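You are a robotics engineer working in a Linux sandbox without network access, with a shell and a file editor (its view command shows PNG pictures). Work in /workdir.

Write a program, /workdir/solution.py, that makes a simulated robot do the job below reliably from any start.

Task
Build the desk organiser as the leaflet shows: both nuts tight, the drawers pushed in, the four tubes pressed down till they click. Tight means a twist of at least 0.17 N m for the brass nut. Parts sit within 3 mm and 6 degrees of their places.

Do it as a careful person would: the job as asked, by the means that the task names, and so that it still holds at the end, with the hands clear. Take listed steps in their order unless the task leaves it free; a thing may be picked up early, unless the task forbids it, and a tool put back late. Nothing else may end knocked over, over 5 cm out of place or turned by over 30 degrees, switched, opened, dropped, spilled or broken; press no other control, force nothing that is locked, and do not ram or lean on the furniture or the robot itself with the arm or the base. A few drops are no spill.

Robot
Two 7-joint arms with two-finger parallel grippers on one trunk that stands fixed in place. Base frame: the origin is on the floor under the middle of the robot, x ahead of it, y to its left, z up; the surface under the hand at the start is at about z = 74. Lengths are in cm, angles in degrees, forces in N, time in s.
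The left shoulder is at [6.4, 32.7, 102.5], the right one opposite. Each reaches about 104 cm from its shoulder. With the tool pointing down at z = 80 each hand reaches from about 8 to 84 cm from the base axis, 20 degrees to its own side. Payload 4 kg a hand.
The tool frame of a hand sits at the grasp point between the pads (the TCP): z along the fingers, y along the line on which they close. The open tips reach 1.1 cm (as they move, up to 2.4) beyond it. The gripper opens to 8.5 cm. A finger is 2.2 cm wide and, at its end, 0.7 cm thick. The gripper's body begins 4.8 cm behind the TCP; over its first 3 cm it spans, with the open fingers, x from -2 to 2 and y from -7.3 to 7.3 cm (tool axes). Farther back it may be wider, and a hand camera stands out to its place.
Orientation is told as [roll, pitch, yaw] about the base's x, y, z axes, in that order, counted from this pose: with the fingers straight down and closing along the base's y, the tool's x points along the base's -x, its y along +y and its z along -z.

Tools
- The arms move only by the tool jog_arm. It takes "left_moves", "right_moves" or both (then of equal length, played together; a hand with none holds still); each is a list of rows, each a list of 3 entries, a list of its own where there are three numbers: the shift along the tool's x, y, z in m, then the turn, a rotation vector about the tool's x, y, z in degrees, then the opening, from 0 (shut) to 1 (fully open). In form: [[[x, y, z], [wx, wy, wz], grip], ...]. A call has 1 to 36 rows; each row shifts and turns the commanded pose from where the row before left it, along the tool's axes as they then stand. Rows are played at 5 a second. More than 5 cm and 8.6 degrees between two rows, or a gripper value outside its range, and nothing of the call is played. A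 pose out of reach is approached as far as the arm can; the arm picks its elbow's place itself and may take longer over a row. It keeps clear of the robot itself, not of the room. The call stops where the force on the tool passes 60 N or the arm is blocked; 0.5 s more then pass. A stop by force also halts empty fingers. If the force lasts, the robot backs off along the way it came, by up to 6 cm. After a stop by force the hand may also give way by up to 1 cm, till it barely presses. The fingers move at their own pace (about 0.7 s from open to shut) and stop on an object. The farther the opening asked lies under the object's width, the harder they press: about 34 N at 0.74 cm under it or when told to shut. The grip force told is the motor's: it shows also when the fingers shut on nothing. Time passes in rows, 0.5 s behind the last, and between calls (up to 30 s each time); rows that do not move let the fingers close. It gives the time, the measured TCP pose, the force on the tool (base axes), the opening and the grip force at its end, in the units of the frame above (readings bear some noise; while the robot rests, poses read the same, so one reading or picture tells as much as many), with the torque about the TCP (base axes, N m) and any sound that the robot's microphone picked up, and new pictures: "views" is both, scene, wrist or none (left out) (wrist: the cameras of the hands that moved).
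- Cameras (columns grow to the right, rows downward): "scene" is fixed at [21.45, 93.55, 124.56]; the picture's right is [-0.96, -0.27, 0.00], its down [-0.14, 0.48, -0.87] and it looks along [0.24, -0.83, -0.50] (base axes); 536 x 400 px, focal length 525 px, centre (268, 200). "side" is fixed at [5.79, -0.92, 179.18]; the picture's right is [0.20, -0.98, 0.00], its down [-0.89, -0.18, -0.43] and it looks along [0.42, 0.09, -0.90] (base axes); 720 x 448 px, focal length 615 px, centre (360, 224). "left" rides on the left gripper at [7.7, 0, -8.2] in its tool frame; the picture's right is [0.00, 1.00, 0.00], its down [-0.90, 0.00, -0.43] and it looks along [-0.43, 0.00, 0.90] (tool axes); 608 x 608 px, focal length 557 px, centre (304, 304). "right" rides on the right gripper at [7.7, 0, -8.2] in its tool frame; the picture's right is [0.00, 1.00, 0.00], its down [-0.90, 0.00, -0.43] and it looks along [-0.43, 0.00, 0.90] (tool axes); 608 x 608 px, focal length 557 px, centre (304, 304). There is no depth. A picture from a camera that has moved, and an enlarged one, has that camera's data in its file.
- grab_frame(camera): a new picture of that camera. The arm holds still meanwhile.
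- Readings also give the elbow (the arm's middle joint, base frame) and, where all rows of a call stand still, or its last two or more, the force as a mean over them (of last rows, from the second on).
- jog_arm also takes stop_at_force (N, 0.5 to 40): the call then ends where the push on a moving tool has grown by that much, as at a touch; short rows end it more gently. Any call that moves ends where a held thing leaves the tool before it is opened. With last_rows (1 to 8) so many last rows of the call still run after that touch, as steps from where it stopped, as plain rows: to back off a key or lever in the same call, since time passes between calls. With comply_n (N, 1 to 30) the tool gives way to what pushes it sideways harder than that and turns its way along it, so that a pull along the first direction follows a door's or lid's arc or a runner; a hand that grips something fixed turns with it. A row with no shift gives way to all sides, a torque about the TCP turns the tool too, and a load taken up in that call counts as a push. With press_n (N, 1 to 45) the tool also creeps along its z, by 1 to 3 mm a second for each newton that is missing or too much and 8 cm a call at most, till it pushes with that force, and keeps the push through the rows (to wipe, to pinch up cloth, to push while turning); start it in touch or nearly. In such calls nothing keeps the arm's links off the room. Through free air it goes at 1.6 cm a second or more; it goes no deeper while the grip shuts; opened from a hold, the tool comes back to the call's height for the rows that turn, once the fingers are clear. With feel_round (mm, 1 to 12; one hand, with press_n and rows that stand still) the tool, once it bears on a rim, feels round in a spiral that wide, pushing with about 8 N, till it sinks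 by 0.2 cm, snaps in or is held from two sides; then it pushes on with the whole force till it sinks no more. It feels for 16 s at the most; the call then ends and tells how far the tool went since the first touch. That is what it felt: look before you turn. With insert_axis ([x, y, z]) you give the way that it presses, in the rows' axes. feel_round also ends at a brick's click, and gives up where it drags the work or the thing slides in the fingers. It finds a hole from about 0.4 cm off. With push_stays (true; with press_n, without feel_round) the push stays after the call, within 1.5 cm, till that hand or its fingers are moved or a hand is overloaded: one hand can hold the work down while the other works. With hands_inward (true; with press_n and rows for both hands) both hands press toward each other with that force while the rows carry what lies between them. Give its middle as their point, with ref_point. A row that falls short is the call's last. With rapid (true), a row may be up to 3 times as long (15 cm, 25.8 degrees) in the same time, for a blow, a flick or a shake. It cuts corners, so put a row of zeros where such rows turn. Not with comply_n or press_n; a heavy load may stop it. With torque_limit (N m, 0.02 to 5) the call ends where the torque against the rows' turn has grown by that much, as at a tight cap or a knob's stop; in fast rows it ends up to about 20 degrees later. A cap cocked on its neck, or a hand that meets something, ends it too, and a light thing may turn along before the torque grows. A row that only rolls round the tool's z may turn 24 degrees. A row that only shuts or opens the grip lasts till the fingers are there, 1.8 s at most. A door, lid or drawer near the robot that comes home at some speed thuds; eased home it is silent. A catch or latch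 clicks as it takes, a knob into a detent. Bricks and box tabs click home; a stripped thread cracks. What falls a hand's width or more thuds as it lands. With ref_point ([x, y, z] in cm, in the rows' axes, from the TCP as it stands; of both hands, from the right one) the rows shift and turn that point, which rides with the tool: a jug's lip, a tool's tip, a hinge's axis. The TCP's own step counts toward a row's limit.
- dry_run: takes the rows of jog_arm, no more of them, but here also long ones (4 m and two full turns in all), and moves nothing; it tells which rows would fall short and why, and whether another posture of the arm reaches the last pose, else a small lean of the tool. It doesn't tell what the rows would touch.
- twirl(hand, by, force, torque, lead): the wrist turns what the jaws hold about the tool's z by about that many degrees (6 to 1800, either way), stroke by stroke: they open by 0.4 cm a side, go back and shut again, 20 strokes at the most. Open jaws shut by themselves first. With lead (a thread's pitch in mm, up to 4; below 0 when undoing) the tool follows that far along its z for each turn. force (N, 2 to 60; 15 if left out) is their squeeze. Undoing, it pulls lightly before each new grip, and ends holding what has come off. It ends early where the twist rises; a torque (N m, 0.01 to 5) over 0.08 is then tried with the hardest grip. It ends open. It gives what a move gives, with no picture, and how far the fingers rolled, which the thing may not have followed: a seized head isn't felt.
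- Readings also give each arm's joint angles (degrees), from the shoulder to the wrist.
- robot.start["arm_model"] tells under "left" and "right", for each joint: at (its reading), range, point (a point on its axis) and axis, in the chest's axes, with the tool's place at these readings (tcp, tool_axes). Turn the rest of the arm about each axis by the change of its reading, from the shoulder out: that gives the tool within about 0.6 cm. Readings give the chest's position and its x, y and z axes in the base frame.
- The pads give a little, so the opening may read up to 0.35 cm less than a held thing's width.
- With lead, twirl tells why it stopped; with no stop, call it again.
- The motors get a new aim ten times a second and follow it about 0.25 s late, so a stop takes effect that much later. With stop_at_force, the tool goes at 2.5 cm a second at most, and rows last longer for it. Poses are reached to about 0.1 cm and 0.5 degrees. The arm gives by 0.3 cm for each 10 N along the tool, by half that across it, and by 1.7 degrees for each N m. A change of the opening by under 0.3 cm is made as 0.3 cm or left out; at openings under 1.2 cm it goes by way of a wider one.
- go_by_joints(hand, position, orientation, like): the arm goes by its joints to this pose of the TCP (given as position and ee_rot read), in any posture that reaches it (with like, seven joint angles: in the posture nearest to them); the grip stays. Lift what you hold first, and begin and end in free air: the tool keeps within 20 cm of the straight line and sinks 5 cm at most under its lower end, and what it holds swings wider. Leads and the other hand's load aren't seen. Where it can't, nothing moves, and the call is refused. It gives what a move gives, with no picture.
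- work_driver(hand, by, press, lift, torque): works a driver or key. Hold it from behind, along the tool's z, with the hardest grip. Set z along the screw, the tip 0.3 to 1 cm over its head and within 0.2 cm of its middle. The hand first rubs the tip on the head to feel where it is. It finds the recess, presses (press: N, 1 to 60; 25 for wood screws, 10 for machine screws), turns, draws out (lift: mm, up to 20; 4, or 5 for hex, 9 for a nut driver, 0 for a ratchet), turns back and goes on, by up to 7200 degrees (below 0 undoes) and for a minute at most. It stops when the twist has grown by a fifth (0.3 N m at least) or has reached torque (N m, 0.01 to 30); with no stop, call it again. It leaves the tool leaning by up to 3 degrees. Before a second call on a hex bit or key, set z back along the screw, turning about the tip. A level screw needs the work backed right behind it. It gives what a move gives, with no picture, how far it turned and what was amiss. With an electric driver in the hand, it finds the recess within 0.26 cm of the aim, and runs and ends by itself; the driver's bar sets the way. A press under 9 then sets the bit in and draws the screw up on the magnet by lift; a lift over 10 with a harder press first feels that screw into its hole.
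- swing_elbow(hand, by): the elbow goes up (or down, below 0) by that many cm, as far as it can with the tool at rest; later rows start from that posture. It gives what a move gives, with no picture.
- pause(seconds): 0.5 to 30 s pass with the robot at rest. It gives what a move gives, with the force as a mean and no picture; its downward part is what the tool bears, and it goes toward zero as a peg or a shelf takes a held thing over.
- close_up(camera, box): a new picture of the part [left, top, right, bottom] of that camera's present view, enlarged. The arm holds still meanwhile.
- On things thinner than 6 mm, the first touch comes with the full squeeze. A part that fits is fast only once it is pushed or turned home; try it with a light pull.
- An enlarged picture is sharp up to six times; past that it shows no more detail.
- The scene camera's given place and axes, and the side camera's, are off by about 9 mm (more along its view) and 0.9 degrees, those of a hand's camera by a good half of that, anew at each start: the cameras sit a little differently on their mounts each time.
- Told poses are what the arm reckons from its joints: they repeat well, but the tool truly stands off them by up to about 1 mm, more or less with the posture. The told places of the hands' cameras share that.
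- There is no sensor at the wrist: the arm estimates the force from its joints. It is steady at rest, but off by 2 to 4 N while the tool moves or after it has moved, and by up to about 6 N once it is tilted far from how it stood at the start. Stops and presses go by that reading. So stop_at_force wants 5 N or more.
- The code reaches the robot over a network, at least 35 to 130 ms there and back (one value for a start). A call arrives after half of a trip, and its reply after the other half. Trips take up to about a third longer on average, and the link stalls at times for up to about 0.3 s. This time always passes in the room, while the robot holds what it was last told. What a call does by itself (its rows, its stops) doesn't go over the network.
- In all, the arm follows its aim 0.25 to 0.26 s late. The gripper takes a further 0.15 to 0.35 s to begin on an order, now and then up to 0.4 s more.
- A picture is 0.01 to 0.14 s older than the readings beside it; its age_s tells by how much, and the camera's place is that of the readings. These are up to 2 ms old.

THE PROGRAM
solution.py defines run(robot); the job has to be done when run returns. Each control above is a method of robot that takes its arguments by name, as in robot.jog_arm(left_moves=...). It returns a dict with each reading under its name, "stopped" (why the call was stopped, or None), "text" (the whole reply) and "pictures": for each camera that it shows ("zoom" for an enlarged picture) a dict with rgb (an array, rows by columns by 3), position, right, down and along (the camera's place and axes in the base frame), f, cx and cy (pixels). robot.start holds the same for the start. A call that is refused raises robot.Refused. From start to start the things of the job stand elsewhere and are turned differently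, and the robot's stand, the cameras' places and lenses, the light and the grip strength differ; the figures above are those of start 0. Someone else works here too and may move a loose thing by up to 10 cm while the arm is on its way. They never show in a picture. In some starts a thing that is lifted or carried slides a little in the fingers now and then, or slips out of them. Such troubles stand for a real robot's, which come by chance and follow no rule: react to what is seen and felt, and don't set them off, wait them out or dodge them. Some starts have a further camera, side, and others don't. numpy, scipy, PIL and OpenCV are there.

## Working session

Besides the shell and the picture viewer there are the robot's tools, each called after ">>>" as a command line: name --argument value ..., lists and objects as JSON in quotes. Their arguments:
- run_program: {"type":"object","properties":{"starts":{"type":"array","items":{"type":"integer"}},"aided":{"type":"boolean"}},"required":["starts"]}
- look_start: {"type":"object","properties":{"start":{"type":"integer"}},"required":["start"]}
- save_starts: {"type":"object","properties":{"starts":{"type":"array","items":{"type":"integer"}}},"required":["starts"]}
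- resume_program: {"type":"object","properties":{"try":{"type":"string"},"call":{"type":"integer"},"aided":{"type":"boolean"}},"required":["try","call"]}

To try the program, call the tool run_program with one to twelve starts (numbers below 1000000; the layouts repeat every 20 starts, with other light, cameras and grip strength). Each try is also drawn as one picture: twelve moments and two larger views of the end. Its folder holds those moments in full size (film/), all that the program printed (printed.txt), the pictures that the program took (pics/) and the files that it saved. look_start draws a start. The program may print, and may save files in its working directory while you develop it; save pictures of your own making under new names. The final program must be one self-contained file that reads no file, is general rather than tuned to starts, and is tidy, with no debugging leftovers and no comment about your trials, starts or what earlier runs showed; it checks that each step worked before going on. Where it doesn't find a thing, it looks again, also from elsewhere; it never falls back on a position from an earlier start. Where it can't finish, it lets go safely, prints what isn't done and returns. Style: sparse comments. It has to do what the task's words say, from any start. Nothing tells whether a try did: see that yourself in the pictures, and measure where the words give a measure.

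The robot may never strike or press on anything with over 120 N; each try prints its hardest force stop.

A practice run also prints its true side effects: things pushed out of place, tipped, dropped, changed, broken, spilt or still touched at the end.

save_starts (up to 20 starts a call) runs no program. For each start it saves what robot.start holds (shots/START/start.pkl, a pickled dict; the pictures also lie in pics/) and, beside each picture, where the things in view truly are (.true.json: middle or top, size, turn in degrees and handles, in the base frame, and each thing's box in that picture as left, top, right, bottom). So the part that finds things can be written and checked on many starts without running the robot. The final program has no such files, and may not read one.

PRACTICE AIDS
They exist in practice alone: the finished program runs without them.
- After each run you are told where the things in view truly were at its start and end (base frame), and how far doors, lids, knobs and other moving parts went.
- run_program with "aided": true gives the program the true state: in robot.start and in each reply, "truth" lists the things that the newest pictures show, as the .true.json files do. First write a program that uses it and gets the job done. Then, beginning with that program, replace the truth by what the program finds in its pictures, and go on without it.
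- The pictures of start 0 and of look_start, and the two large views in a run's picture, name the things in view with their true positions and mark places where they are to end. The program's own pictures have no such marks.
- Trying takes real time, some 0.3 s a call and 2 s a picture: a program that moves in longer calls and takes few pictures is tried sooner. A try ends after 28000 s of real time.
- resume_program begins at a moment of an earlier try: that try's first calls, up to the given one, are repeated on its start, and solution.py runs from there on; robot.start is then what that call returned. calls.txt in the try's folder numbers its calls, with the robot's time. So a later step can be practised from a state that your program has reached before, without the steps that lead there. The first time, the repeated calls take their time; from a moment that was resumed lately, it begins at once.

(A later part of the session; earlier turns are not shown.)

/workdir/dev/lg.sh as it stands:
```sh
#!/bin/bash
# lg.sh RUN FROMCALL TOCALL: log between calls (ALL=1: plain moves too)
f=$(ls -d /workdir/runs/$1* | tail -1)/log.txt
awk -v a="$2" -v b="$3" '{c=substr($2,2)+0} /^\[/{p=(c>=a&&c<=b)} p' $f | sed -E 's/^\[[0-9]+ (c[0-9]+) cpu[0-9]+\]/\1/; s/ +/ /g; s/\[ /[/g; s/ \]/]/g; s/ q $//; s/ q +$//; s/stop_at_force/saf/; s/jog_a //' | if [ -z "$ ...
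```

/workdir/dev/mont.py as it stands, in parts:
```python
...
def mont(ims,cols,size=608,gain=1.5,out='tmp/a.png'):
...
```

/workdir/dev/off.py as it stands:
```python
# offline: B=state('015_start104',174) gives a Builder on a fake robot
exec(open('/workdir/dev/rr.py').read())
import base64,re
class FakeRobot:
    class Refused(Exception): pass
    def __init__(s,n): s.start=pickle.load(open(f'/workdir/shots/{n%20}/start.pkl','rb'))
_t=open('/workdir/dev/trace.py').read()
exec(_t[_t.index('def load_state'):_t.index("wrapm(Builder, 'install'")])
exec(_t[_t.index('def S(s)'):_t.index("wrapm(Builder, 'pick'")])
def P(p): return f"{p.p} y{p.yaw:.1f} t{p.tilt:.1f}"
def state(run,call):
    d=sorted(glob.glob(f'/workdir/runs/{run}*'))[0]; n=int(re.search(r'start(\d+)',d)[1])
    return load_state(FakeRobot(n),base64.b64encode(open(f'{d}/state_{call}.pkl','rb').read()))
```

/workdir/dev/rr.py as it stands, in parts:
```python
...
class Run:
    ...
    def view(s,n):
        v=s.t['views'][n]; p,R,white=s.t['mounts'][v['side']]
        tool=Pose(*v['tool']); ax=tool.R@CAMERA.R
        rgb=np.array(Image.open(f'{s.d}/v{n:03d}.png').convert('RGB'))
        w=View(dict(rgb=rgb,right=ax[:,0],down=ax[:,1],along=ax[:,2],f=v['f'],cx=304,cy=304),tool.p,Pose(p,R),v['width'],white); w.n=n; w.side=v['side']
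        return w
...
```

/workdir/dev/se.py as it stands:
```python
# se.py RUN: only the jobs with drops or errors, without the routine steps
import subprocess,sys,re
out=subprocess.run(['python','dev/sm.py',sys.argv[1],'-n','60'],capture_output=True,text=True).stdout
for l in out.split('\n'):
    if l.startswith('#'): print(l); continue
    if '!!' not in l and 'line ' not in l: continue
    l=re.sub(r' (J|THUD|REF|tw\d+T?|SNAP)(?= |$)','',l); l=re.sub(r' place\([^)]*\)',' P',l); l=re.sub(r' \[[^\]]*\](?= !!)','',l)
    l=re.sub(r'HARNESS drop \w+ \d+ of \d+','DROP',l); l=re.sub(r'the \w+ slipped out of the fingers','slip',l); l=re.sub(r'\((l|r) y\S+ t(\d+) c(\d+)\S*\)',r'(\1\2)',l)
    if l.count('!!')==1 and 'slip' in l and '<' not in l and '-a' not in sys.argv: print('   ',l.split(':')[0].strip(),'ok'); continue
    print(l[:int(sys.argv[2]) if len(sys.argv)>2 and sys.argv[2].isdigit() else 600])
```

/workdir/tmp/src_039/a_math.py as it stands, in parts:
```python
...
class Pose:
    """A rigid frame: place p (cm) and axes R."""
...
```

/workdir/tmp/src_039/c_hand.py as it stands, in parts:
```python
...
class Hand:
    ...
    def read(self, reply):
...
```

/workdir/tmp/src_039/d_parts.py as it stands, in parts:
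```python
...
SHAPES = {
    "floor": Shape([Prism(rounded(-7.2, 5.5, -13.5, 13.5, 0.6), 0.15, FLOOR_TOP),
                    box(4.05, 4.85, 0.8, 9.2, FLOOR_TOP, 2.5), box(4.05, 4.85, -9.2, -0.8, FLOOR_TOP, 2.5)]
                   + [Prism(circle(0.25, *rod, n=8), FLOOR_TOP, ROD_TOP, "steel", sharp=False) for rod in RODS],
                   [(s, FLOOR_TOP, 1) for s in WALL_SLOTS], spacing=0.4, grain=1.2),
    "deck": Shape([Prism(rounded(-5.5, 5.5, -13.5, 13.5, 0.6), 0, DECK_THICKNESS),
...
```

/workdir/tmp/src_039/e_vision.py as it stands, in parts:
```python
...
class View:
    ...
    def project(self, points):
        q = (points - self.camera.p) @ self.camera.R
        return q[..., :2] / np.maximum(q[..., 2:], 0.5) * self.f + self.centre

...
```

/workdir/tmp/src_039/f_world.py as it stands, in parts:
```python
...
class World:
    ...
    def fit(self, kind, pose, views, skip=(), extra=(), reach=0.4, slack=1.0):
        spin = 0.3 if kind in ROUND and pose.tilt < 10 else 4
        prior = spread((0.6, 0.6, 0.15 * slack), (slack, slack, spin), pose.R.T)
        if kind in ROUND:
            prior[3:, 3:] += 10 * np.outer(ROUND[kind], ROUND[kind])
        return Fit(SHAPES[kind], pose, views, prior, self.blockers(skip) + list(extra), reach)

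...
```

View /workdir/tmp/a.png

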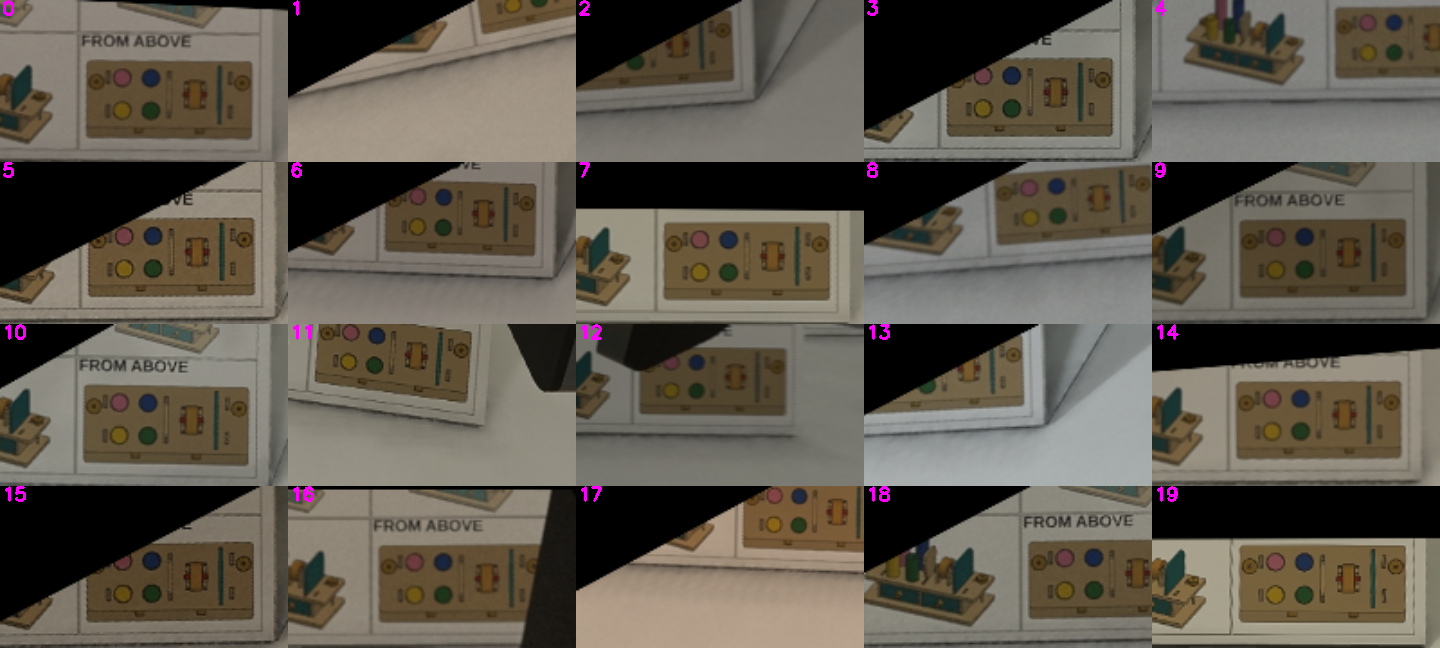

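>>> run_program --starts '[151,152,153,161,162,164,166,168,177,178]'

```text
start 151: the program ran to its end; ended at 1581 s after 641 calls; force stops 0; side effects: none; picture: runs/040_start151/film.png
truly, at the start (base frame, cm): organiser floor middle [44.0, 1.3, 77.6], turned -89.0 degrees; handled deck middle [29.9, 1.9, 77.9], turned -88.0 degrees; side wall middle [47.5, 38.1, 77.4], turned -97.0 degrees; side wall middle [47.0, 33.6, 77.4], turned -97.0 degrees; side wall middle [46.5, 29.1, 77.4], turned -97.0 degrees; little drawer middle [34.3, -21.4, 77.2], turned -90.0 degrees; little drawer middle [31.8, -34.0, 77.2], turned -134.0 degrees; forked cheek middle [36.1, 39.4, 77.1], turned -97.0 degrees; forked cheek middle [35.6, 34.9, 77.1], turned -97.0 degrees; tape reel middle [33.6, 26.1, 76.9], turned -97.0 degrees; note divider middle [45.8, 22.7, 78.6], turned -97.0 degrees; brass nut middle [30.7, 35.6, 76.0], turned -10.0 degrees; brass nut middle [30.0, 31.2, 76.0], turned 1.0 degrees; pencil tube middle [49.0, -30.3, 79.4], turned 90.0 degrees; pencil tube middle [49.0, -19.1, 79.4], turned 90.0 degrees; pencil tube middle [43.3, -42.6, 75.5], turned -167.0 degrees
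truly, at the end (base frame, cm): organiser floor middle [44.0, 1.3, 77.6], turned -89.0 degrees; handled deck middle [44.8, 1.3, 83.4], turned -89.0 degrees; side wall middle [44.7, 11.3, 77.4], turned -89.0 degrees; side wall middle [44.8, 1.3, 77.4], turned -89.0 degrees; side wall middle [44.9, -8.7, 77.4], turned -89.0 degrees; little drawer middle [43.6, 6.2, 77.2], turned -89.0 degrees; little drawer middle [43.7, -3.7, 77.2], turned -89.0 degrees; forked cheek middle [44.9, -4.4, 82.2], turned -89.0 degrees; forked cheek middle [44.9, -1.5, 82.2], turned -89.0 degrees; tape reel middle [44.9, -3.0, 83.5], turned -89.0 degrees; note divider middle [44.9, -6.9, 83.7], turned -89.0 degrees; brass nut middle [47.0, -10.6, 81.1], turned 37.0 degrees; brass nut middle [46.7, 13.2, 81.1], turned -65.0 degrees; pencil tube middle [47.4, 9.0, 84.5], turned 61.0 degrees; pencil tube middle [47.5, 4.3, 84.5], turned 121.0 degrees; pencil tube middle [42.0, 8.9, 83.0], turned -17.0 degrees
The organiser is built.

start 152: the program ran to its end; ended at 1313 s after 586 calls; force stops 0; side effects: none; picture: runs/040_start152/film.png
truly, at the start (base frame, cm): organiser floor middle [60.7, 11.0, 77.6], turned -90.0 degrees; handled deck middle [45.0, 11.0, 77.9], turned -90.0 degrees; side wall middle [63.7, 48.3, 77.4], turned -88.0 degrees; side wall middle [63.8, 43.8, 77.4], turned -88.0 degrees; side wall middle [64.0, 39.3, 77.4], turned -88.0 degrees; little drawer middle [49.3, -11.4, 77.2], turned -90.0 degrees; little drawer middle [47.2, -25.6, 77.2], turned 20.0 degrees; forked cheek middle [52.2, 47.9, 77.1], turned -88.0 degrees; forked cheek middle [52.3, 43.4, 77.1], turned -88.0 degrees; tape reel middle [51.7, 34.3, 76.9],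 turned -88.0 degrees; note divider middle [64.2, 32.8, 78.6], turned -88.0 degrees; brass nut middle [44.7, 46.6, 76.0], turned 92.0 degrees; brass nut middle [53.5, 39.4, 76.0], turned 89.0 degrees; pencil tube middle [64.0, -20.3, 79.4], turned 90.0 degrees; pencil tube middle [64.0, -9.1, 79.4], turned 90.0 degrees; pencil tube middle [60.3, -33.8, 75.5], turned 155.0 degrees
truly, at the end (base frame, cm): organiser floor middle [60.7, 11.1, 77.6], turned -90.0 degrees; handled deck middle [61.6, 11.1, 83.4], turned -90.0 degrees; side wall middle [61.6, 21.1, 77.4], turned -90.0 degrees; side wall middle [61.6, 11.1, 77.4], turned -90.0 degrees; side wall middle [61.6, 1.2, 77.4], turned -90.0 degrees; little drawer middle [60.4, 16.1, 77.2], turned -90.0 degrees; little drawer middle [60.4, 6.2, 77.2], turned -90.0 degrees; forked cheek middle [61.6, 5.6, 82.2], turned -90.0 degrees; forked cheek middle [61.6, 8.3, 82.2], turned -90.0 degrees; tape reel middle [61.6, 6.9, 83.5], turned -90.0 degrees; note divider middle [61.6, 2.9, 83.7], turned -90.0 degrees; brass nut middle [63.6, -0.8, 81.1], turned 140.0 degrees; brass nut middle [63.6, 23.0, 81.1], turned 82.0 degrees; pencil tube middle [64.3, 18.8, 84.5], turned 75.0 degrees; pencil tube middle [64.3, 14.1, 84.5], turned 135.0 degrees; pencil tube middle [58.9, 18.8, 83.0], turned 32.0 degrees
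The organiser is built.

start 153: the program ran to its end; ended at 1317 s after 558 calls; force stops 0; side effects: none; picture: runs/040_start153/film.png
truly, at the start (base frame, cm): organiser floor middle [45.7, -9.0, 77.6], turned -90.0 degrees; handled deck middle [30.0, -9.0, 77.9], turned -90.0 degrees; side wall middle [46.3, 27.2, 77.4], turned -88.0 degrees; side wall middle [46.5, 22.8, 77.4], turned -88.0 degrees; side wall middle [46.6, 18.3, 77.4], turned -88.0 degrees; little drawer middle [32.9, -32.3, 77.2], turned -89.0 degrees; little drawer middle [36.7, -44.1, 77.2], turned 84.0 degrees; forked cheek middle [34.8, 26.9, 77.1], turned -88.0 degrees; forked cheek middle [35.0, 22.4, 77.1], turned -88.0 degrees; tape reel middle [34.2, 13.4, 76.9], turned -88.0 degrees; note divider middle [46.8, 11.8, 78.6], turned -88.0 degrees; brass nut middle [27.4, 25.7, 76.0], turned 92.0 degrees; brass nut middle [27.5, 19.7, 76.0], turned 92.0 degrees; pencil tube middle [55.1, -46.9, 75.5], turned -16.0 degrees; pencil tube middle [47.6, -29.8, 79.4], turned 91.0 degrees; pencil tube middle [47.7, -35.4, 77.9], turned 91.0 degrees
truly, at the end (base frame, cm): organiser floor middle [45.7, -8.9, 77.6], turned -90.0 degrees; handled deck middle [46.6, -8.9, 83.4], turned -91.0 degrees; side wall middle [46.7, 1.1, 77.4], turned -91.0 degrees; side wall middle [46.6, -8.9, 77.4], turned -90.0 degrees; side wall middle [46.5, -18.9, 77.4], turned -90.0 degrees; little drawer middle [45.5, -3.9, 77.2], turned -90.0 degrees; little drawer middle [45.4, -14.0, 77.2], turned -90.0 degrees; forked cheek middle [46.5, -14.5, 82.2], turned -91.0 degrees; forked cheek middle [46.6, -11.7, 82.2], turned -91.0 degrees; tape reel middle [46.6, -13.1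, 83.5], turned -91.0 degrees; note divider middle [46.5, -17.2, 83.7], turned -91.0 degrees; brass nut middle [48.5, -20.9, 81.1], turned 137.0 degrees; brass nut middle [48.7, 2.9, 81.1], turned 46.0 degrees; pencil tube middle [49.4, -1.3, 84.5], turned 50.0 degrees; pencil tube middle [49.3, -6.0, 84.5], turned 120.0 degrees; pencil tube middle [44.0, -1.2, 83.0], turned 90.0 degrees
The organiser is built.

start 161: the program ran to its end; ended at 1268 s after 542 calls; force stops 0; side effects: none; picture: runs/040_start161/film.png
truly, at the start (base frame, cm): organiser floor middle [59.6, -0.5, 77.6], turned -92.0 degrees; handled deck middle [45.0, 1.0, 77.9], turned -90.0 degrees; side wall middle [61.2, 37.8, 77.4], turned -89.0 degrees; side wall middle [61.3, 33.3, 77.4], turned -89.0 degrees; side wall middle [61.4, 28.8, 77.4], turned -89.0 degrees; little drawer middle [46.0, -23.0, 77.2], turned -112.0 degrees; little drawer middle [54.2, -37.5, 77.2], turned -71.0 degrees; forked cheek middle [49.7, 37.6, 77.1], turned -89.0 degrees; forked cheek middle [49.8, 33.1, 77.1], turned -89.0 degrees; tape reel middle [49.1, 24.0, 76.9], turned -89.0 degrees; note divider middle [61.6, 22.3, 78.6], turned -89.0 degrees; brass nut middle [43.6, 40.1, 76.0], turned 16.0 degrees; brass nut middle [45.7, 29.5, 76.0], turned 168.0 degrees; pencil tube middle [65.2, -31.2, 79.4], turned 92.0 degrees; pencil tube middle [64.8, -20.0, 79.4], turned 92.0 degrees; pencil tube middle [65.0, -25.6, 77.9], turned 92.0 degrees
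truly, at the end (base frame, cm): organiser floor middle [59.6, -0.4, 77.6], turned -92.0 degrees; handled deck middle [60.4, -0.4, 83.4], turned -92.0 degrees; side wall middle [60.7, 9.6, 77.4], turned -92.0 degrees; side wall middle [60.4, -0.4, 77.4], turned -92.0 degrees; side wall middle [60.1, -10.4, 77.4], turned -92.0 degrees; little drawer middle [59.4, 4.7, 77.2], turned -92.0 degrees; little drawer middle [59.1, -5.5, 77.2], turned -92.0 degrees; forked cheek middle [60.2, -6.0, 82.2], turned -92.0 degrees; forked cheek middle [60.3, -3.2, 82.2], turned -92.0 degrees; tape reel middle [60.3, -4.6, 83.5], turned -92.0 degrees; note divider middle [60.1, -8.6, 83.7], turned -92.0 degrees; brass nut middle [62.0, -12.4, 81.1], turned 57.0 degrees; brass nut middle [62.8, 11.4, 81.1], turned -7.0 degrees; pencil tube middle [63.4, 7.2, 84.5], turned 135.0 degrees; pencil tube middle [63.2, 2.5, 84.5], turned 132.0 degrees; pencil tube middle [58.0, 7.4, 83.0], turned 90.0 degrees
The organiser is built.

start 162: the program ran to its end; ended at 1398 s after 547 calls; force stops 0; side effects: none; picture: runs/040_start162/film.png
truly, at the start (base frame, cm): organiser floor middle [65.7, 1.0, 77.6], turned -90.0 degrees; handled deck middle [50.0, 1.0, 77.9], turned -90.0 degrees; side wall middle [66.3, 37.2, 77.4], turned -87.0 degrees; side wall middle [66.6, 32.7, 77.4], turned -87.0 degrees; side wall middle [66.8, 28.2, 77.4], turned -87.0 degrees; little drawer middle [55.2, -22.9, 77.2], turned -86.0 degrees; little drawer middle [52.4, -38.3, 77.2], turned 106.0 degrees; forked cheek middle [54.9, 36.7, 77.1], turned -87.0 degrees; forked cheek middle [55.1, 32.2, 77.1], turned -87.0 degrees; tape reel middle [54.5, 23.1, 76.9],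 turned -87.0 degrees; note divider middle [67.1, 21.7, 78.6], turned -87.0 degrees; brass nut middle [48.8, 37.0, 76.0], turned 84.0 degrees; brass nut middle [47.7, 29.3, 76.0], turned 93.0 degrees; pencil tube middle [70.4, -30.8, 79.4], turned 94.0 degrees; pencil tube middle [69.7, -19.6, 79.4], turned 94.0 degrees; pencil tube middle [70.1, -25.2, 77.9], turned 94.0 degrees
truly, at the end (base frame, cm): organiser floor middle [65.6, 0.7, 77.6], turned -90.0 degrees; handled deck middle [66.5, 0.7, 83.4], turned -90.0 degrees; side wall middle [66.4, 10.7, 77.4], turned -90.0 degrees; side wall middle [66.4, 0.7, 77.4], turned -90.0 degrees; side wall middle [66.5, -9.3, 77.4], turned -90.0 degrees; little drawer middle [65.2, 5.8, 77.2], turned -90.0 degrees; little drawer middle [65.3, -4.3, 77.2], turned -90.0 degrees; forked cheek middle [66.5, -4.9, 82.2], turned -90.0 degrees; forked cheek middle [66.5, -2.1, 82.2], turned -90.0 degrees; tape reel middle [66.5, -3.6, 83.5], turned -90.0 degrees; note divider middle [66.5, -7.5, 83.7], turned -90.0 degrees; brass nut middle [68.5, -11.2, 81.1], turned 127.0 degrees; brass nut middle [68.4, 12.6, 81.1], turned -76.0 degrees; pencil tube middle [69.1, 8.4, 84.5], turned 140.0 degrees; pencil tube middle [69.1, 3.7, 84.5], turned 125.0 degrees; pencil tube middle [63.7, 8.4, 83.0], turned 64.0 degrees
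The organiser is built.

start 164: the program ran to its end; ended at 1288 s after 558 calls; force stops 0; side effects: none; picture: runs/040_start164/film.png
truly, at the start (base frame, cm): organiser floor middle [55.3, 12.4, 77.6], turned -94.0 degrees; handled deck middle [40.0, 11.0, 77.9], turned -90.0 degrees; side wall middle [57.8, 48.3, 77.4], turned -89.0 degrees; side wall middle [57.9, 43.8, 77.4], turned -89.0 degrees; side wall middle [58.0, 39.3, 77.4], turned -89.0 degrees; little drawer middle [44.3, -11.4, 77.2], turned -90.0 degrees; little drawer middle [46.1, -30.1, 77.1], turned 26.0 degrees; forked cheek middle [46.3, 48.0, 77.1], turned -89.0 degrees; forked cheek middle [46.4, 43.5, 77.1], turned -89.0 degrees; tape reel middle [45.6, 34.5, 76.9], turned -89.0 degrees; note divider middle [58.1, 32.8, 78.6], turned -89.0 degrees; brass nut middle [40.2, 48.1, 76.0], turned 108.0 degrees; brass nut middle [39.0, 40.9, 76.0], turned 91.0 degrees; pencil tube middle [59.0, -20.3, 79.4], turned 90.0 degrees; pencil tube middle [59.0, -9.1, 79.4], turned 90.0 degrees; pencil tube middle [59.0, -14.7, 77.9], turned 90.0 degrees
truly, at the end (base frame, cm): organiser floor middle [55.4, 12.5, 77.6], turned -93.0 degrees; handled deck middle [56.2, 12.4, 83.4], turned -93.0 degrees; side wall middle [56.8, 22.4, 77.4], turned -93.0 degrees; side wall middle [56.3, 12.4, 77.4], turned -93.0 degrees; side wall middle [55.7, 2.5, 77.4], turned -93.0 degrees; little drawer middle [55.4, 17.5, 77.2], turned -93.0 degrees; little drawer middle [54.8, 7.5, 77.2], turned -93.0 degrees; forked cheek middle [55.9, 6.8, 82.2], turned -93.0 degrees; forked cheek middle [56.1, 9.7, 82.2], turned -93.0 degrees; tape reel middle [56.1, 8.2, 83.5],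 turned -93.0 degrees; note divider middle [55.8, 4.3, 83.7], turned -93.0 degrees; brass nut middle [57.5, 0.5, 81.1], turned 147.0 degrees; brass nut middle [58.9, 24.2, 81.1], turned 44.0 degrees; pencil tube middle [59.3, 20.0, 84.5], turned 87.0 degrees; pencil tube middle [59.1, 15.3, 84.5], turned 128.0 degrees; pencil tube middle [53.9, 20.3, 83.0], turned 101.0 degrees
The organiser is built.

start 166: the program ran to its end; ended at 1785 s after 750 calls; force stops 0; side effects: none; picture: runs/040_start166/film.png
truly, at the start (base frame, cm): organiser floor middle [51.4, -8.5, 77.6], turned -97.0 degrees; handled deck middle [34.9, -7.5, 77.9], turned -90.0 degrees; side wall middle [51.5, 28.0, 77.4], turned -90.0 degrees; side wall middle [51.5, 23.5, 77.4], turned -90.0 degrees; side wall middle [51.5, 19.0, 77.4], turned -90.0 degrees; little drawer middle [42.2, -31.8, 77.2], turned 100.0 degrees; little drawer middle [37.2, -47.5, 77.2], turned 19.0 degrees; forked cheek middle [40.0, 28.0, 77.1], turned -90.0 degrees; forked cheek middle [40.0, 23.5, 77.1], turned -90.0 degrees; tape reel middle [39.0, 14.5, 76.9], turned -90.0 degrees; note divider middle [51.5, 12.5, 78.6], turned -90.0 degrees; brass nut middle [35.1, 30.1, 76.0], turned 9.0 degrees; brass nut middle [50.4, 32.2, 75.3], turned -179.0 degrees; pencil tube middle [54.0, -40.3, 79.4], turned 90.0 degrees; pencil tube middle [54.0, -29.1, 79.4], turned 90.0 degrees; pencil tube middle [52.7, -52.8, 75.5], turned 89.0 degrees
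truly, at the end (base frame, cm): organiser floor middle [51.3, -8.4, 77.6], turned -97.0 degrees; handled deck middle [52.1, -8.5, 83.4], turned -97.0 degrees; side wall middle [53.3, 1.4, 77.4], turned -97.0 degrees; side wall middle [52.1, -8.5, 77.4], turned -97.0 degrees; side wall middle [50.9, -18.4, 77.4], turned -97.0 degrees; little drawer middle [51.6, -3.4, 77.2], turned -97.0 degrees; little drawer middle [50.3, -13.4, 77.2], turned -97.0 degrees; forked cheek middle [51.4, -14.1, 82.2], turned -97.0 degrees; forked cheek middle [51.8, -11.3, 82.2], turned -97.0 degrees; tape reel middle [51.6, -12.7, 83.5], turned -97.0 degrees; note divider middle [51.1, -16.7, 83.7], turned -97.0 degrees; brass nut middle [55.6, 3.1, 81.1], turned -45.0 degrees; brass nut middle [52.6, -20.6, 81.1], turned -71.0 degrees; pencil tube middle [55.7, -1.2, 84.5], turned 113.0 degrees; pencil tube middle [55.1, -5.8, 84.5], turned 113.0 degrees; pencil tube middle [50.3, -0.5, 83.0], turned 115.0 degrees
The organiser is built.

start 168: the program ran to its end; ended at 1342 s after 572 calls; force stops 0; side effects: none; picture: runs/040_start168/film.png
truly, at the start (base frame, cm): organiser floor middle [66.4, 12.4, 77.6], turned -89.0 degrees; handled deck middle [50.0, 11.0, 77.9], turned -90.0 degrees; side wall middle [69.1, 47.6, 77.4], turned -90.0 degrees; side wall middle [69.1, 43.1, 77.4], turned -90.0 degrees; side wall middle [69.1, 38.6, 77.4], turned -90.0 degrees; little drawer middle [54.6, -10.8, 77.2], turned -94.0 degrees; little drawer middle [51.0, -26.2, 77.2], turned -115.0 degrees; forked cheek middle [57.6, 47.6, 77.1], turned -90.0 degrees; forked cheek middle [57.6, 43.1, 77.1], turned -90.0 degrees; tape reel middle [56.6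, 34.1, 76.9], turned -90.0 degrees; note divider middle [69.1, 32.1, 78.6], turned -90.0 degrees; brass nut middle [59.5, 39.0, 76.0], turned -140.0 degrees; brass nut middle [52.0, 42.0, 76.0], turned 60.0 degrees; pencil tube middle [68.7, -20.6, 79.4], turned 86.0 degrees; pencil tube middle [69.4, -9.5, 79.4], turned 86.0 degrees; pencil tube middle [69.0, -15.1, 77.9], turned 86.0 degrees
truly, at the end (base frame, cm): organiser floor middle [66.4, 12.4, 77.6], turned -90.0 degrees; handled deck middle [67.3, 12.4, 83.4], turned -89.0 degrees; side wall middle [67.2, 22.4, 77.4], turned -89.0 degrees; side wall middle [67.3, 12.4, 77.4], turned -89.0 degrees; side wall middle [67.4, 2.4, 77.4], turned -89.0 degrees; little drawer middle [66.1, 17.5, 77.2], turned -89.0 degrees; little drawer middle [66.2, 7.4, 77.2], turned -90.0 degrees; forked cheek middle [67.4, 6.8, 82.2], turned -89.0 degrees; forked cheek middle [67.3, 9.6, 82.2], turned -90.0 degrees; tape reel middle [67.3, 8.2, 83.5], turned -90.0 degrees; note divider middle [67.4, 4.2, 83.7], turned -90.0 degrees; brass nut middle [69.2, 24.3, 81.1], turned -160.0 degrees; brass nut middle [69.4, 0.5, 81.1], turned 106.0 degrees; pencil tube middle [69.9, 20.1, 84.5], turned 71.0 degrees; pencil tube middle [69.9, 15.4, 84.5], turned 42.0 degrees; pencil tube middle [64.5, 20.1, 83.0], turned 72.0 degrees
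The organiser is built.

start 177: the program ran to its end; ended at 1547 s after 684 calls; force stops 0; side effects: none; picture: runs/040_start177/film.png
truly, at the start (base frame, cm): organiser floor middle [50.7, -4.0, 77.6], turned -90.0 degrees; handled deck middle [35.0, -4.0, 77.9], turned -90.0 degrees; side wall middle [53.6, 32.0, 77.4], turned -95.0 degrees; side wall middle [53.2, 27.5, 77.4], turned -95.0 degrees; side wall middle [52.9, 23.1, 77.4], turned -95.0 degrees; little drawer middle [39.3, -26.4, 77.2], turned -90.0 degrees; little drawer middle [35.1, -39.2, 77.2], turned 131.0 degrees; forked cheek middle [42.1, 32.9, 77.1], turned -95.0 degrees; forked cheek middle [41.8, 28.5, 77.1], turned -95.0 degrees; tape reel middle [40.0, 19.6, 76.9], turned -95.0 degrees; note divider middle [52.3, 16.6, 78.6], turned -95.0 degrees; brass nut middle [43.5, 39.2, 74.7], turned 177.0 degrees; brass nut middle [34.3, 30.7, 76.0], turned 58.0 degrees; pencil tube middle [54.0, -35.3, 79.4], turned 90.0 degrees; pencil tube middle [54.0, -24.1, 79.4], turned 90.0 degrees; pencil tube middle [56.0, -47.7, 75.5], turned -155.0 degrees
truly, at the end (base frame, cm): organiser floor middle [50.7, -4.0, 77.6], turned -90.0 degrees; handled deck middle [51.6, -4.0, 83.4], turned -90.0 degrees; side wall middle [51.5, 6.0, 77.4], turned -90.0 degrees; side wall middle [51.5, -4.0, 77.4], turned -90.0 degrees; side wall middle [51.6, -14.0, 77.4], turned -90.0 degrees; little drawer middle [50.4, 0.9, 77.2], turned -90.0 degrees; little drawer middle [50.4, -9.0, 77.2], turned -90.0 degrees; forked cheek middle [51.6, -9.7, 82.2], turned -90.0 degrees; forked cheek middle [51.6, -6.9, 82.2], turned -90.0 degrees; tape reel middle [51.5, -8.2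, 83.5], turned -89.0 degrees; note divider middle [51.6, -12.3, 83.7], turned -90.0 degrees; brass nut middle [53.6, -15.9, 81.1], turned 76.0 degrees; brass nut middle [53.5, 7.9, 81.1], turned -11.0 degrees; pencil tube middle [54.2, 3.7, 84.5], turned 60.0 degrees; pencil tube middle [54.2, -1.0, 84.5], turned 127.0 degrees; pencil tube middle [48.8, 3.6, 83.0], turned 4.0 degrees
The organiser is built.

start 178: the program ran to its end; ended at 1338 s after 564 calls; force stops 0; side effects: none; picture: runs/040_start178/film.png
truly, at the start (base frame, cm): organiser floor middle [65.7, -4.0, 77.6], turned -90.0 degrees; handled deck middle [50.0, -4.0, 77.9], turned -90.0 degrees; side wall middle [66.7, 31.7, 77.4], turned -93.0 degrees; side wall middle [66.5, 27.2, 77.4], turned -93.0 degrees; side wall middle [66.3, 22.7, 77.4], turned -93.0 degrees; little drawer middle [52.1, -27.7, 77.2], turned 174.0 degrees; little drawer middle [55.0, -39.3, 77.2], turned -89.0 degrees; forked cheek middle [55.2, 32.3, 77.1], turned -93.0 degrees; forked cheek middle [55.0, 27.8, 77.1], turned -93.0 degrees; tape reel middle [53.5, 18.9, 76.9], turned -93.0 degrees; note divider middle [65.9, 16.2, 78.6], turned -93.0 degrees; brass nut middle [48.6, 34.0, 76.0], turned -69.0 degrees; brass nut middle [47.4, 25.7, 76.0], turned 87.0 degrees; pencil tube middle [69.6, -35.7, 79.4], turned 91.0 degrees; pencil tube middle [69.4, -24.5, 79.4], turned 91.0 degrees; pencil tube middle [61.9, -49.2, 75.5], turned -5.0 degrees
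truly, at the end (base frame, cm): organiser floor middle [65.8, -3.9, 77.6], turned -90.0 degrees; handled deck middle [66.6, -3.9, 83.4], turned -90.0 degrees; side wall middle [66.6, 6.1, 77.4], turned -90.0 degrees; side wall middle [66.6, -3.9, 77.4], turned -90.0 degrees; side wall middle [66.6, -13.9, 77.4], turned -90.0 degrees; little drawer middle [65.5, 1.1, 77.2], turned -90.0 degrees; little drawer middle [65.5, -8.9, 77.2], turned -90.0 degrees; forked cheek middle [66.7, -9.5, 82.2], turned -90.0 degrees; forked cheek middle [66.7, -6.7, 82.2], turned -90.0 degrees; tape reel middle [66.7, -8.1, 83.5], turned -90.0 degrees; note divider middle [66.7, -12.1, 83.7], turned -90.0 degrees; brass nut middle [68.6, -15.8, 81.1], turned -21.0 degrees; brass nut middle [68.7, 8.0, 81.1], turned 49.0 degrees; pencil tube middle [69.3, 3.8, 84.5], turned 136.0 degrees; pencil tube middle [69.3, -0.9, 84.5], turned 121.0 degrees; pencil tube middle [63.9, 3.8, 83.0], turned 136.0 degrees
The organiser is built.
```

```bash
cd /workdir; for r in runs/040_*; do python dev/se.py $(basename $r) 260 | grep -v ' ok$'; done
```

```text
# 040_start151 The organiser is built. END 1581s cpu127
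   [c194] right nut: pick(l4) !!c202 the nut lies otherwise than it seemed | pick(r60) !!c212 the nut lies otherwise than it seemed | pick(l3) !!c224 the nut lies otherwise than it seemed | pick(r60) !!c234 the nut lies otherwise than it seemed | pick(l3) P
# 040_start152 The organiser is built. END 1313s cpu102
# 040_start153 The organiser is built. END 1317s cpu87
# 040_start161 The organiser is built. END 1268s cpu85
# 040_start162 The organiser is built. END 1398s cpu127
# 040_start164 The organiser is built. END 1288s cpu167
# 040_start166 The organiser is built. END 1785s cpu181
   [c636] divider: pick(r0) P off[0.13 -0.03 -0.21] !!c661 the divider does not sit at its place | pick(r0) P off[0.17 0.02 -0.21] !!c689 the divider does not sit at its place | pick(r0) P <174 SLID divid s0.71 c0.98 n194>
# 040_start168 The organiser is built. END 1342s cpu87
   [c327] green tube: pick(r28) setdown(r62) pick(l63) <96 refit green s0.62 c0.71 n162> !!c352 the green lies otherwise than it seemed | pick(r1) <98 refit green s0.64 c0.75 n139> !!c363 the green lies otherwise than it seemed | pick(r1) PASS P <105 held gree
# 040_start177 The organiser is built. END 1547s cpu132
   [c90] middle wall: pick(l0) P wig0.15 wig0.25 wig0.35 !!c120 the wall does not go into its place | P <32 SLID wall s0.90 c0.93 n245>
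   [c179] left nut: pick(r0) P wig0.15 wig0.25 wig0.35 !!c205 the nut does not go into its place | P <51 SLID nut s0.96 c0.96 n120> wig0.15
   [c568] inner cheek: pick(l0) P wig0.15 wig0.25 wig0.35 !!c599 the cheek does not go into its place | P <146 SLID cheek s0.92 c0.96 n222>
# 040_start178 The organiser is built. END 1338s cpu132
```

```bash
cd /workdir && W=170 dev/lg.sh 040_start151 194 246 | grep -v ' ! ' | grep -v go_by | head -30; W=170 dev/lg.sh 040_start168 327 375 | grep -v ' ! ' | grep -v go_by | head -30;  W=170 dev/lg.sh 040_start166 645 662 | grep -v ' ! ' | grep -v go_by | head -20
```

```text
c194 === JOB right nut
c194 PICK nut left tool [30.86 35.58 77.79] yaw -0 tilt 4 pt [0. 0. 0.9] w 2.45 cost 5.93
c202 FIT 55 refit nut [37] [30.78 35.58 75.27] y0.0 t0.0 q0.74 s0.76 c0.90 n151 d[0.02 0.01 0.02 0.09 -0.04 0.]
c202 FIT 56 TWIN nut [37] [30.75 35.59 77.12] y180.0 t179.9 q0.79 s0.84 c0.88 n137 d[-0.04 0.01 1.85 0. 179.96 -0.14]
c202 PRINT right nut: the nut lies otherwise than it seemed
c205 PICK nut right tool [30. 34.29 77.97] yaw -120 tilt 60 pt [0. 0. 0.9] w 2.45 cost 7.56
c212 FIT 57 refit nut [38] [30.71 35.49 77.21] y-120.0 t179.4 q0.79 s0.81 c0.90 n149 d[0.11 -0.02 -0.09 0.47 0.08 -0.]
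c212 FIT 58 TWIN nut [38] [30.74 35.5 75.38] y60.0 t0.6 q0.92 s0.95 c0.93 n152 d[-0.03 0. 1.84 0. -179.81 0.]
c212 PRINT right nut: the nut lies otherwise than it seemed
c215 PICK nut left tool [30.82 35.53 77.92] yaw -0 tilt 3 pt [0. 0. 0.9] w 2.45 cost 5.22
c222 FIT 59 refit nut [39] [30.79 35.59 75.27] y-0.0 t0.0 q0.78 s0.81 c0.89 n151 d[0.06 0.09 -0.1 0.56 0.31 -0.]
c224 FIT 60 refit nut [39, 40] [30.79 35.59 75.28] y-0.0 t0.0 q0.79 s0.80 c0.90 n301 d[-0.01 -0.01 0. 0. -0. -0.]
c224 FIT 61 TWIN nut [39, 40] [30.74 35.58 77.14] y180.0 t179.6 q0.83 s0.86 c0.88 n273 d[-0.05 -0.01 1.86 -0. 179.68 0.31]
c224 PRINT right nut: the nut lies otherwise than it seemed
c227 PICK nut right tool [29.98 34.27 77.97] yaw -120 tilt 60 pt [0. 0. 0.9] w 2.45 cost 7.63
c234 FIT 62 refit nut [41] [30.74 35.47 77.18] y-120.0 t179.7 q0.71 s0.75 c0.88 n149 d[0.09 -0.05 -0.05 0.08 0.28 0.]
c234 FIT 63 TWIN nut [41] [30.74 35.49 75.37] y60.0 t0.3 q0.94 s0.97 c0.90 n152 d[-0.02 0.01 1.81 0. -179.8 0.02]
c234 PRINT right nut: the nut lies otherwise than it seemed
c237 PICK nut left tool [30.84 35.5 77.91] yaw -0 tilt 3 pt [0. 0. 0.9] w 2.45 cost 5.15
c244 FIT 64 refit nut [42] [30.76 35.59 75.27] y-0.0 t0.0 q0.78 s0.81 c0.89 n151 d[0.02 0.1 -0.1 0.25 0.14 0.]
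c246 FIT 65 refit nut [42, 43] [30.76 35.59 75.27] y-0.0 t0.0 q0.81 s0.82 c0.91 n301 d[-0. -0. -0. -0. -0. -0.]
c327 FIT 91 base organiser [60] [67.26 12.39 74.] y0.6 t0.0 q0.98 s0.99 c0.98 n470 d[0.04 -0.01 0.02 0.02 0. -0.03]
c327 FIT 92 fit drawer [60] [66.86 7.43 75.3] y0.7 t0.0 q0.67 s0.76 c0.83 n92 d[0.04 0.04 0. 0. -0. 0.07]
c327 off right drawer [0.04 0.04 0.] [0. -0. 0.07]
c327 === JOB green tube
c327 PICK green right tool [67.81 -26.59 80.74] yaw 30 tilt 28 pt [0. 0. 4.2] w 2.95 cost 0.98
c332 FIT 93 refit green [61] [68.37 -26.23 75.28] y-150.0 t0.0 q0.92 s0.97 c0.88 n152 d[-0.02 -0.05 -0.04 -0.13 -0.01 0.]
c334 FIT 94 refit green [61, 62] [68.37 -26.23 75.29] y-150.0 t0.0 q0.95 s0.98 c0.88 n302 d[-0. 0. 0.01 -0.02 -0.01 0.]
c338 SETDOWN right tool [47.2 9. 76.13] yaw 180 tilt 62 pt [0. 0. 4.2] w 2.95 cost 7.43
c341 FIT 95 held green [63] [52.58 8.9 78.53] y-153.7 t90.7 q0.58 s0.83 c0.64 n129 d[0.01 -0.01 -0.01 -0.16 -0.49 0.03]
c341 in tool [0.02 0. 1.35] [-0.07 0.63 0.03] [0.79, 0.77, 0.83, 0.7, 0.44]
c344 PICK green left tool [47.13 8.95 76.18] yaw 180 tilt 63 pt [0. 0. 4.2] w 2.95 cost 7.82
c352 FIT 96 refit green [64] [52.46 9.43 75.48] y174.8 t90.0 q0.48 s0.62 c0.71 n162 d[-0.11 0.51 0.09 3.05 0.63 -0.02]
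c352 FIT 97 find green [64] [46.57 9.31 75.29] y-80.8 t88.7 q0.70 s0.87 c0.75 n142 
c352 PRINT green tube: the green lies otherwise than it seemed
c355 PICK green right tool [47.83 9.33 76.7] yaw 1 tilt 1 pt [0. 0. 1.3] w 2.95 cost 0.47
c363 FIT 98 refit green [65] [46.48 9.28 75.48] y-59.3 t90.0 q0.52 s0.64 c0.75 n139 d[0.19 0.03 -0.08 0.18 -1.32 0.01]
c363 FIT 99 TWIN green [65] [52.51 9.4 75.45] y2.2 t90.9 q0.66 s0.77 c0.79 n169 d[-0.03 -0. 6.03 0.01 -179.07 0.14]
c363 FIT 100 find green [65] [52.53 9.41 75.42] y85.9 t91.3 q0.71 s0.80 c0.82 n169 
c363 PRINT green tube: the green lies otherwise than it seemed
c366 PICK green right tool [51.19 9.38 76.81] yaw 1 tilt 1 pt [0. 0. 1.3] w 2.95 cost 0.09
c369 FIT 101 refit green [66] [52.5 9.39 75.48] y-179.9 t90.0 q0.71 s0.83 c0.79 n122 d[0.03 -0.01 0.01 0.13 0.91 -0.]
c371 FIT 102 refit green [66, 67] [52.48 9.39 75.47] y-150.8 t90.0 q0.77 s0.88 c0.80 n254 d[-0. 0. 0.01 0.04 -0.01 -0.01]
c375 PASS right tool [51.07 4.5 91.46] yaw -47 tilt 33 pt [0. 0. 1.3] w 2.95 cost 0.00 -> left tool [48.76 7.68 92.99] yaw -27 tilt 33 pt [0. 0. 4.2] w 2.95 cost 0.00
c646 FIT 155 refit divider [127, 128] [51.52 12.47 75.27] y-0.1 t0.1 q0.91 s0.92 c0.94 n263 d[0. -0.01 -0. -0.12 -0. 0.05]
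c650 PLACE right tool [51.08 -16.65 87.46] yaw -7 tilt 0 pt [0. 0. 5.4] w 0.6 cost 1.00
c653 FIT 156 held divider [129] [51.21 -16.65 83.13] y-6.9 t0.6 q0.93 s0.97 c0.94 n83 d[0.16 -0.03 -0.01 -0.23 -0.63 0.23]
c653 in tool [-0.01 -0. 1.72] [0.05 -0.48 -0.2] [0.97, 0.98, 0.98, 0.98, 0.78]
c653 FIT 157 base organiser [129] [52.09 -8.53 73.94] y-7.0 t0.1 q0.91 s0.91 c0.91 n833 d[0.02 -0.02 -0.03 0.01 0. 0.04]
c653 goal [51.1 -16.68 87.45]
c661 FIT 158 base organiser [130] [52.1 -8.55 73.96] y-7.0 t0.0 q0.91 s0.91 c0.93 n1025 d[0.01 -0.02 0.01 -0.01 0. -0.03]
c661 FIT 159 fit divider [130] [51.22 -16.73 80.14] y-6.9 t0.5 q0.95 s0.99 c0.94 n103 d[0.13 -0.03 -0.21 -0.22 0.44 0.05]
c661 off divider [0.13 -0.03 -0.21] [-0.22 0.44 0.05]
c661 PRINT divider: the divider does not sit at its place
```

```bash
cd /workdir && cat > tmp/a2.py <<'E'
exec(open('dev/off.py').read())
R=Run('040_start151'); Q=Run('040_start168')
def raw(R,i):
    f=R.t['fits'][i]; v=R.view(f['views'][-1]); u=v.project(Pose(*f['pose'])@SHAPES[f['kind']].corners); a=np.clip(u.min(0)-12,0,608).astype(int); b=np.clip(u.max(0)+12,0,608).astype(int)
    return ('raw',cv2.resize(v.rgb[a[1]:b[1],a[0]:b[0]],None,fx=4,fy=4,interpolation=cv2.INTER_CUBIC))
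mont([raw(R,55),R.fit(55,-1,5),R.fit(56,-1,5),raw(R,58),raw(Q,96),Q.fit(96,-1,3),Q.fit(97,-1,3),Q.fit(100,-1,3)],4,380)
E
python tmp/a2.py
```

```text
(no output)
```

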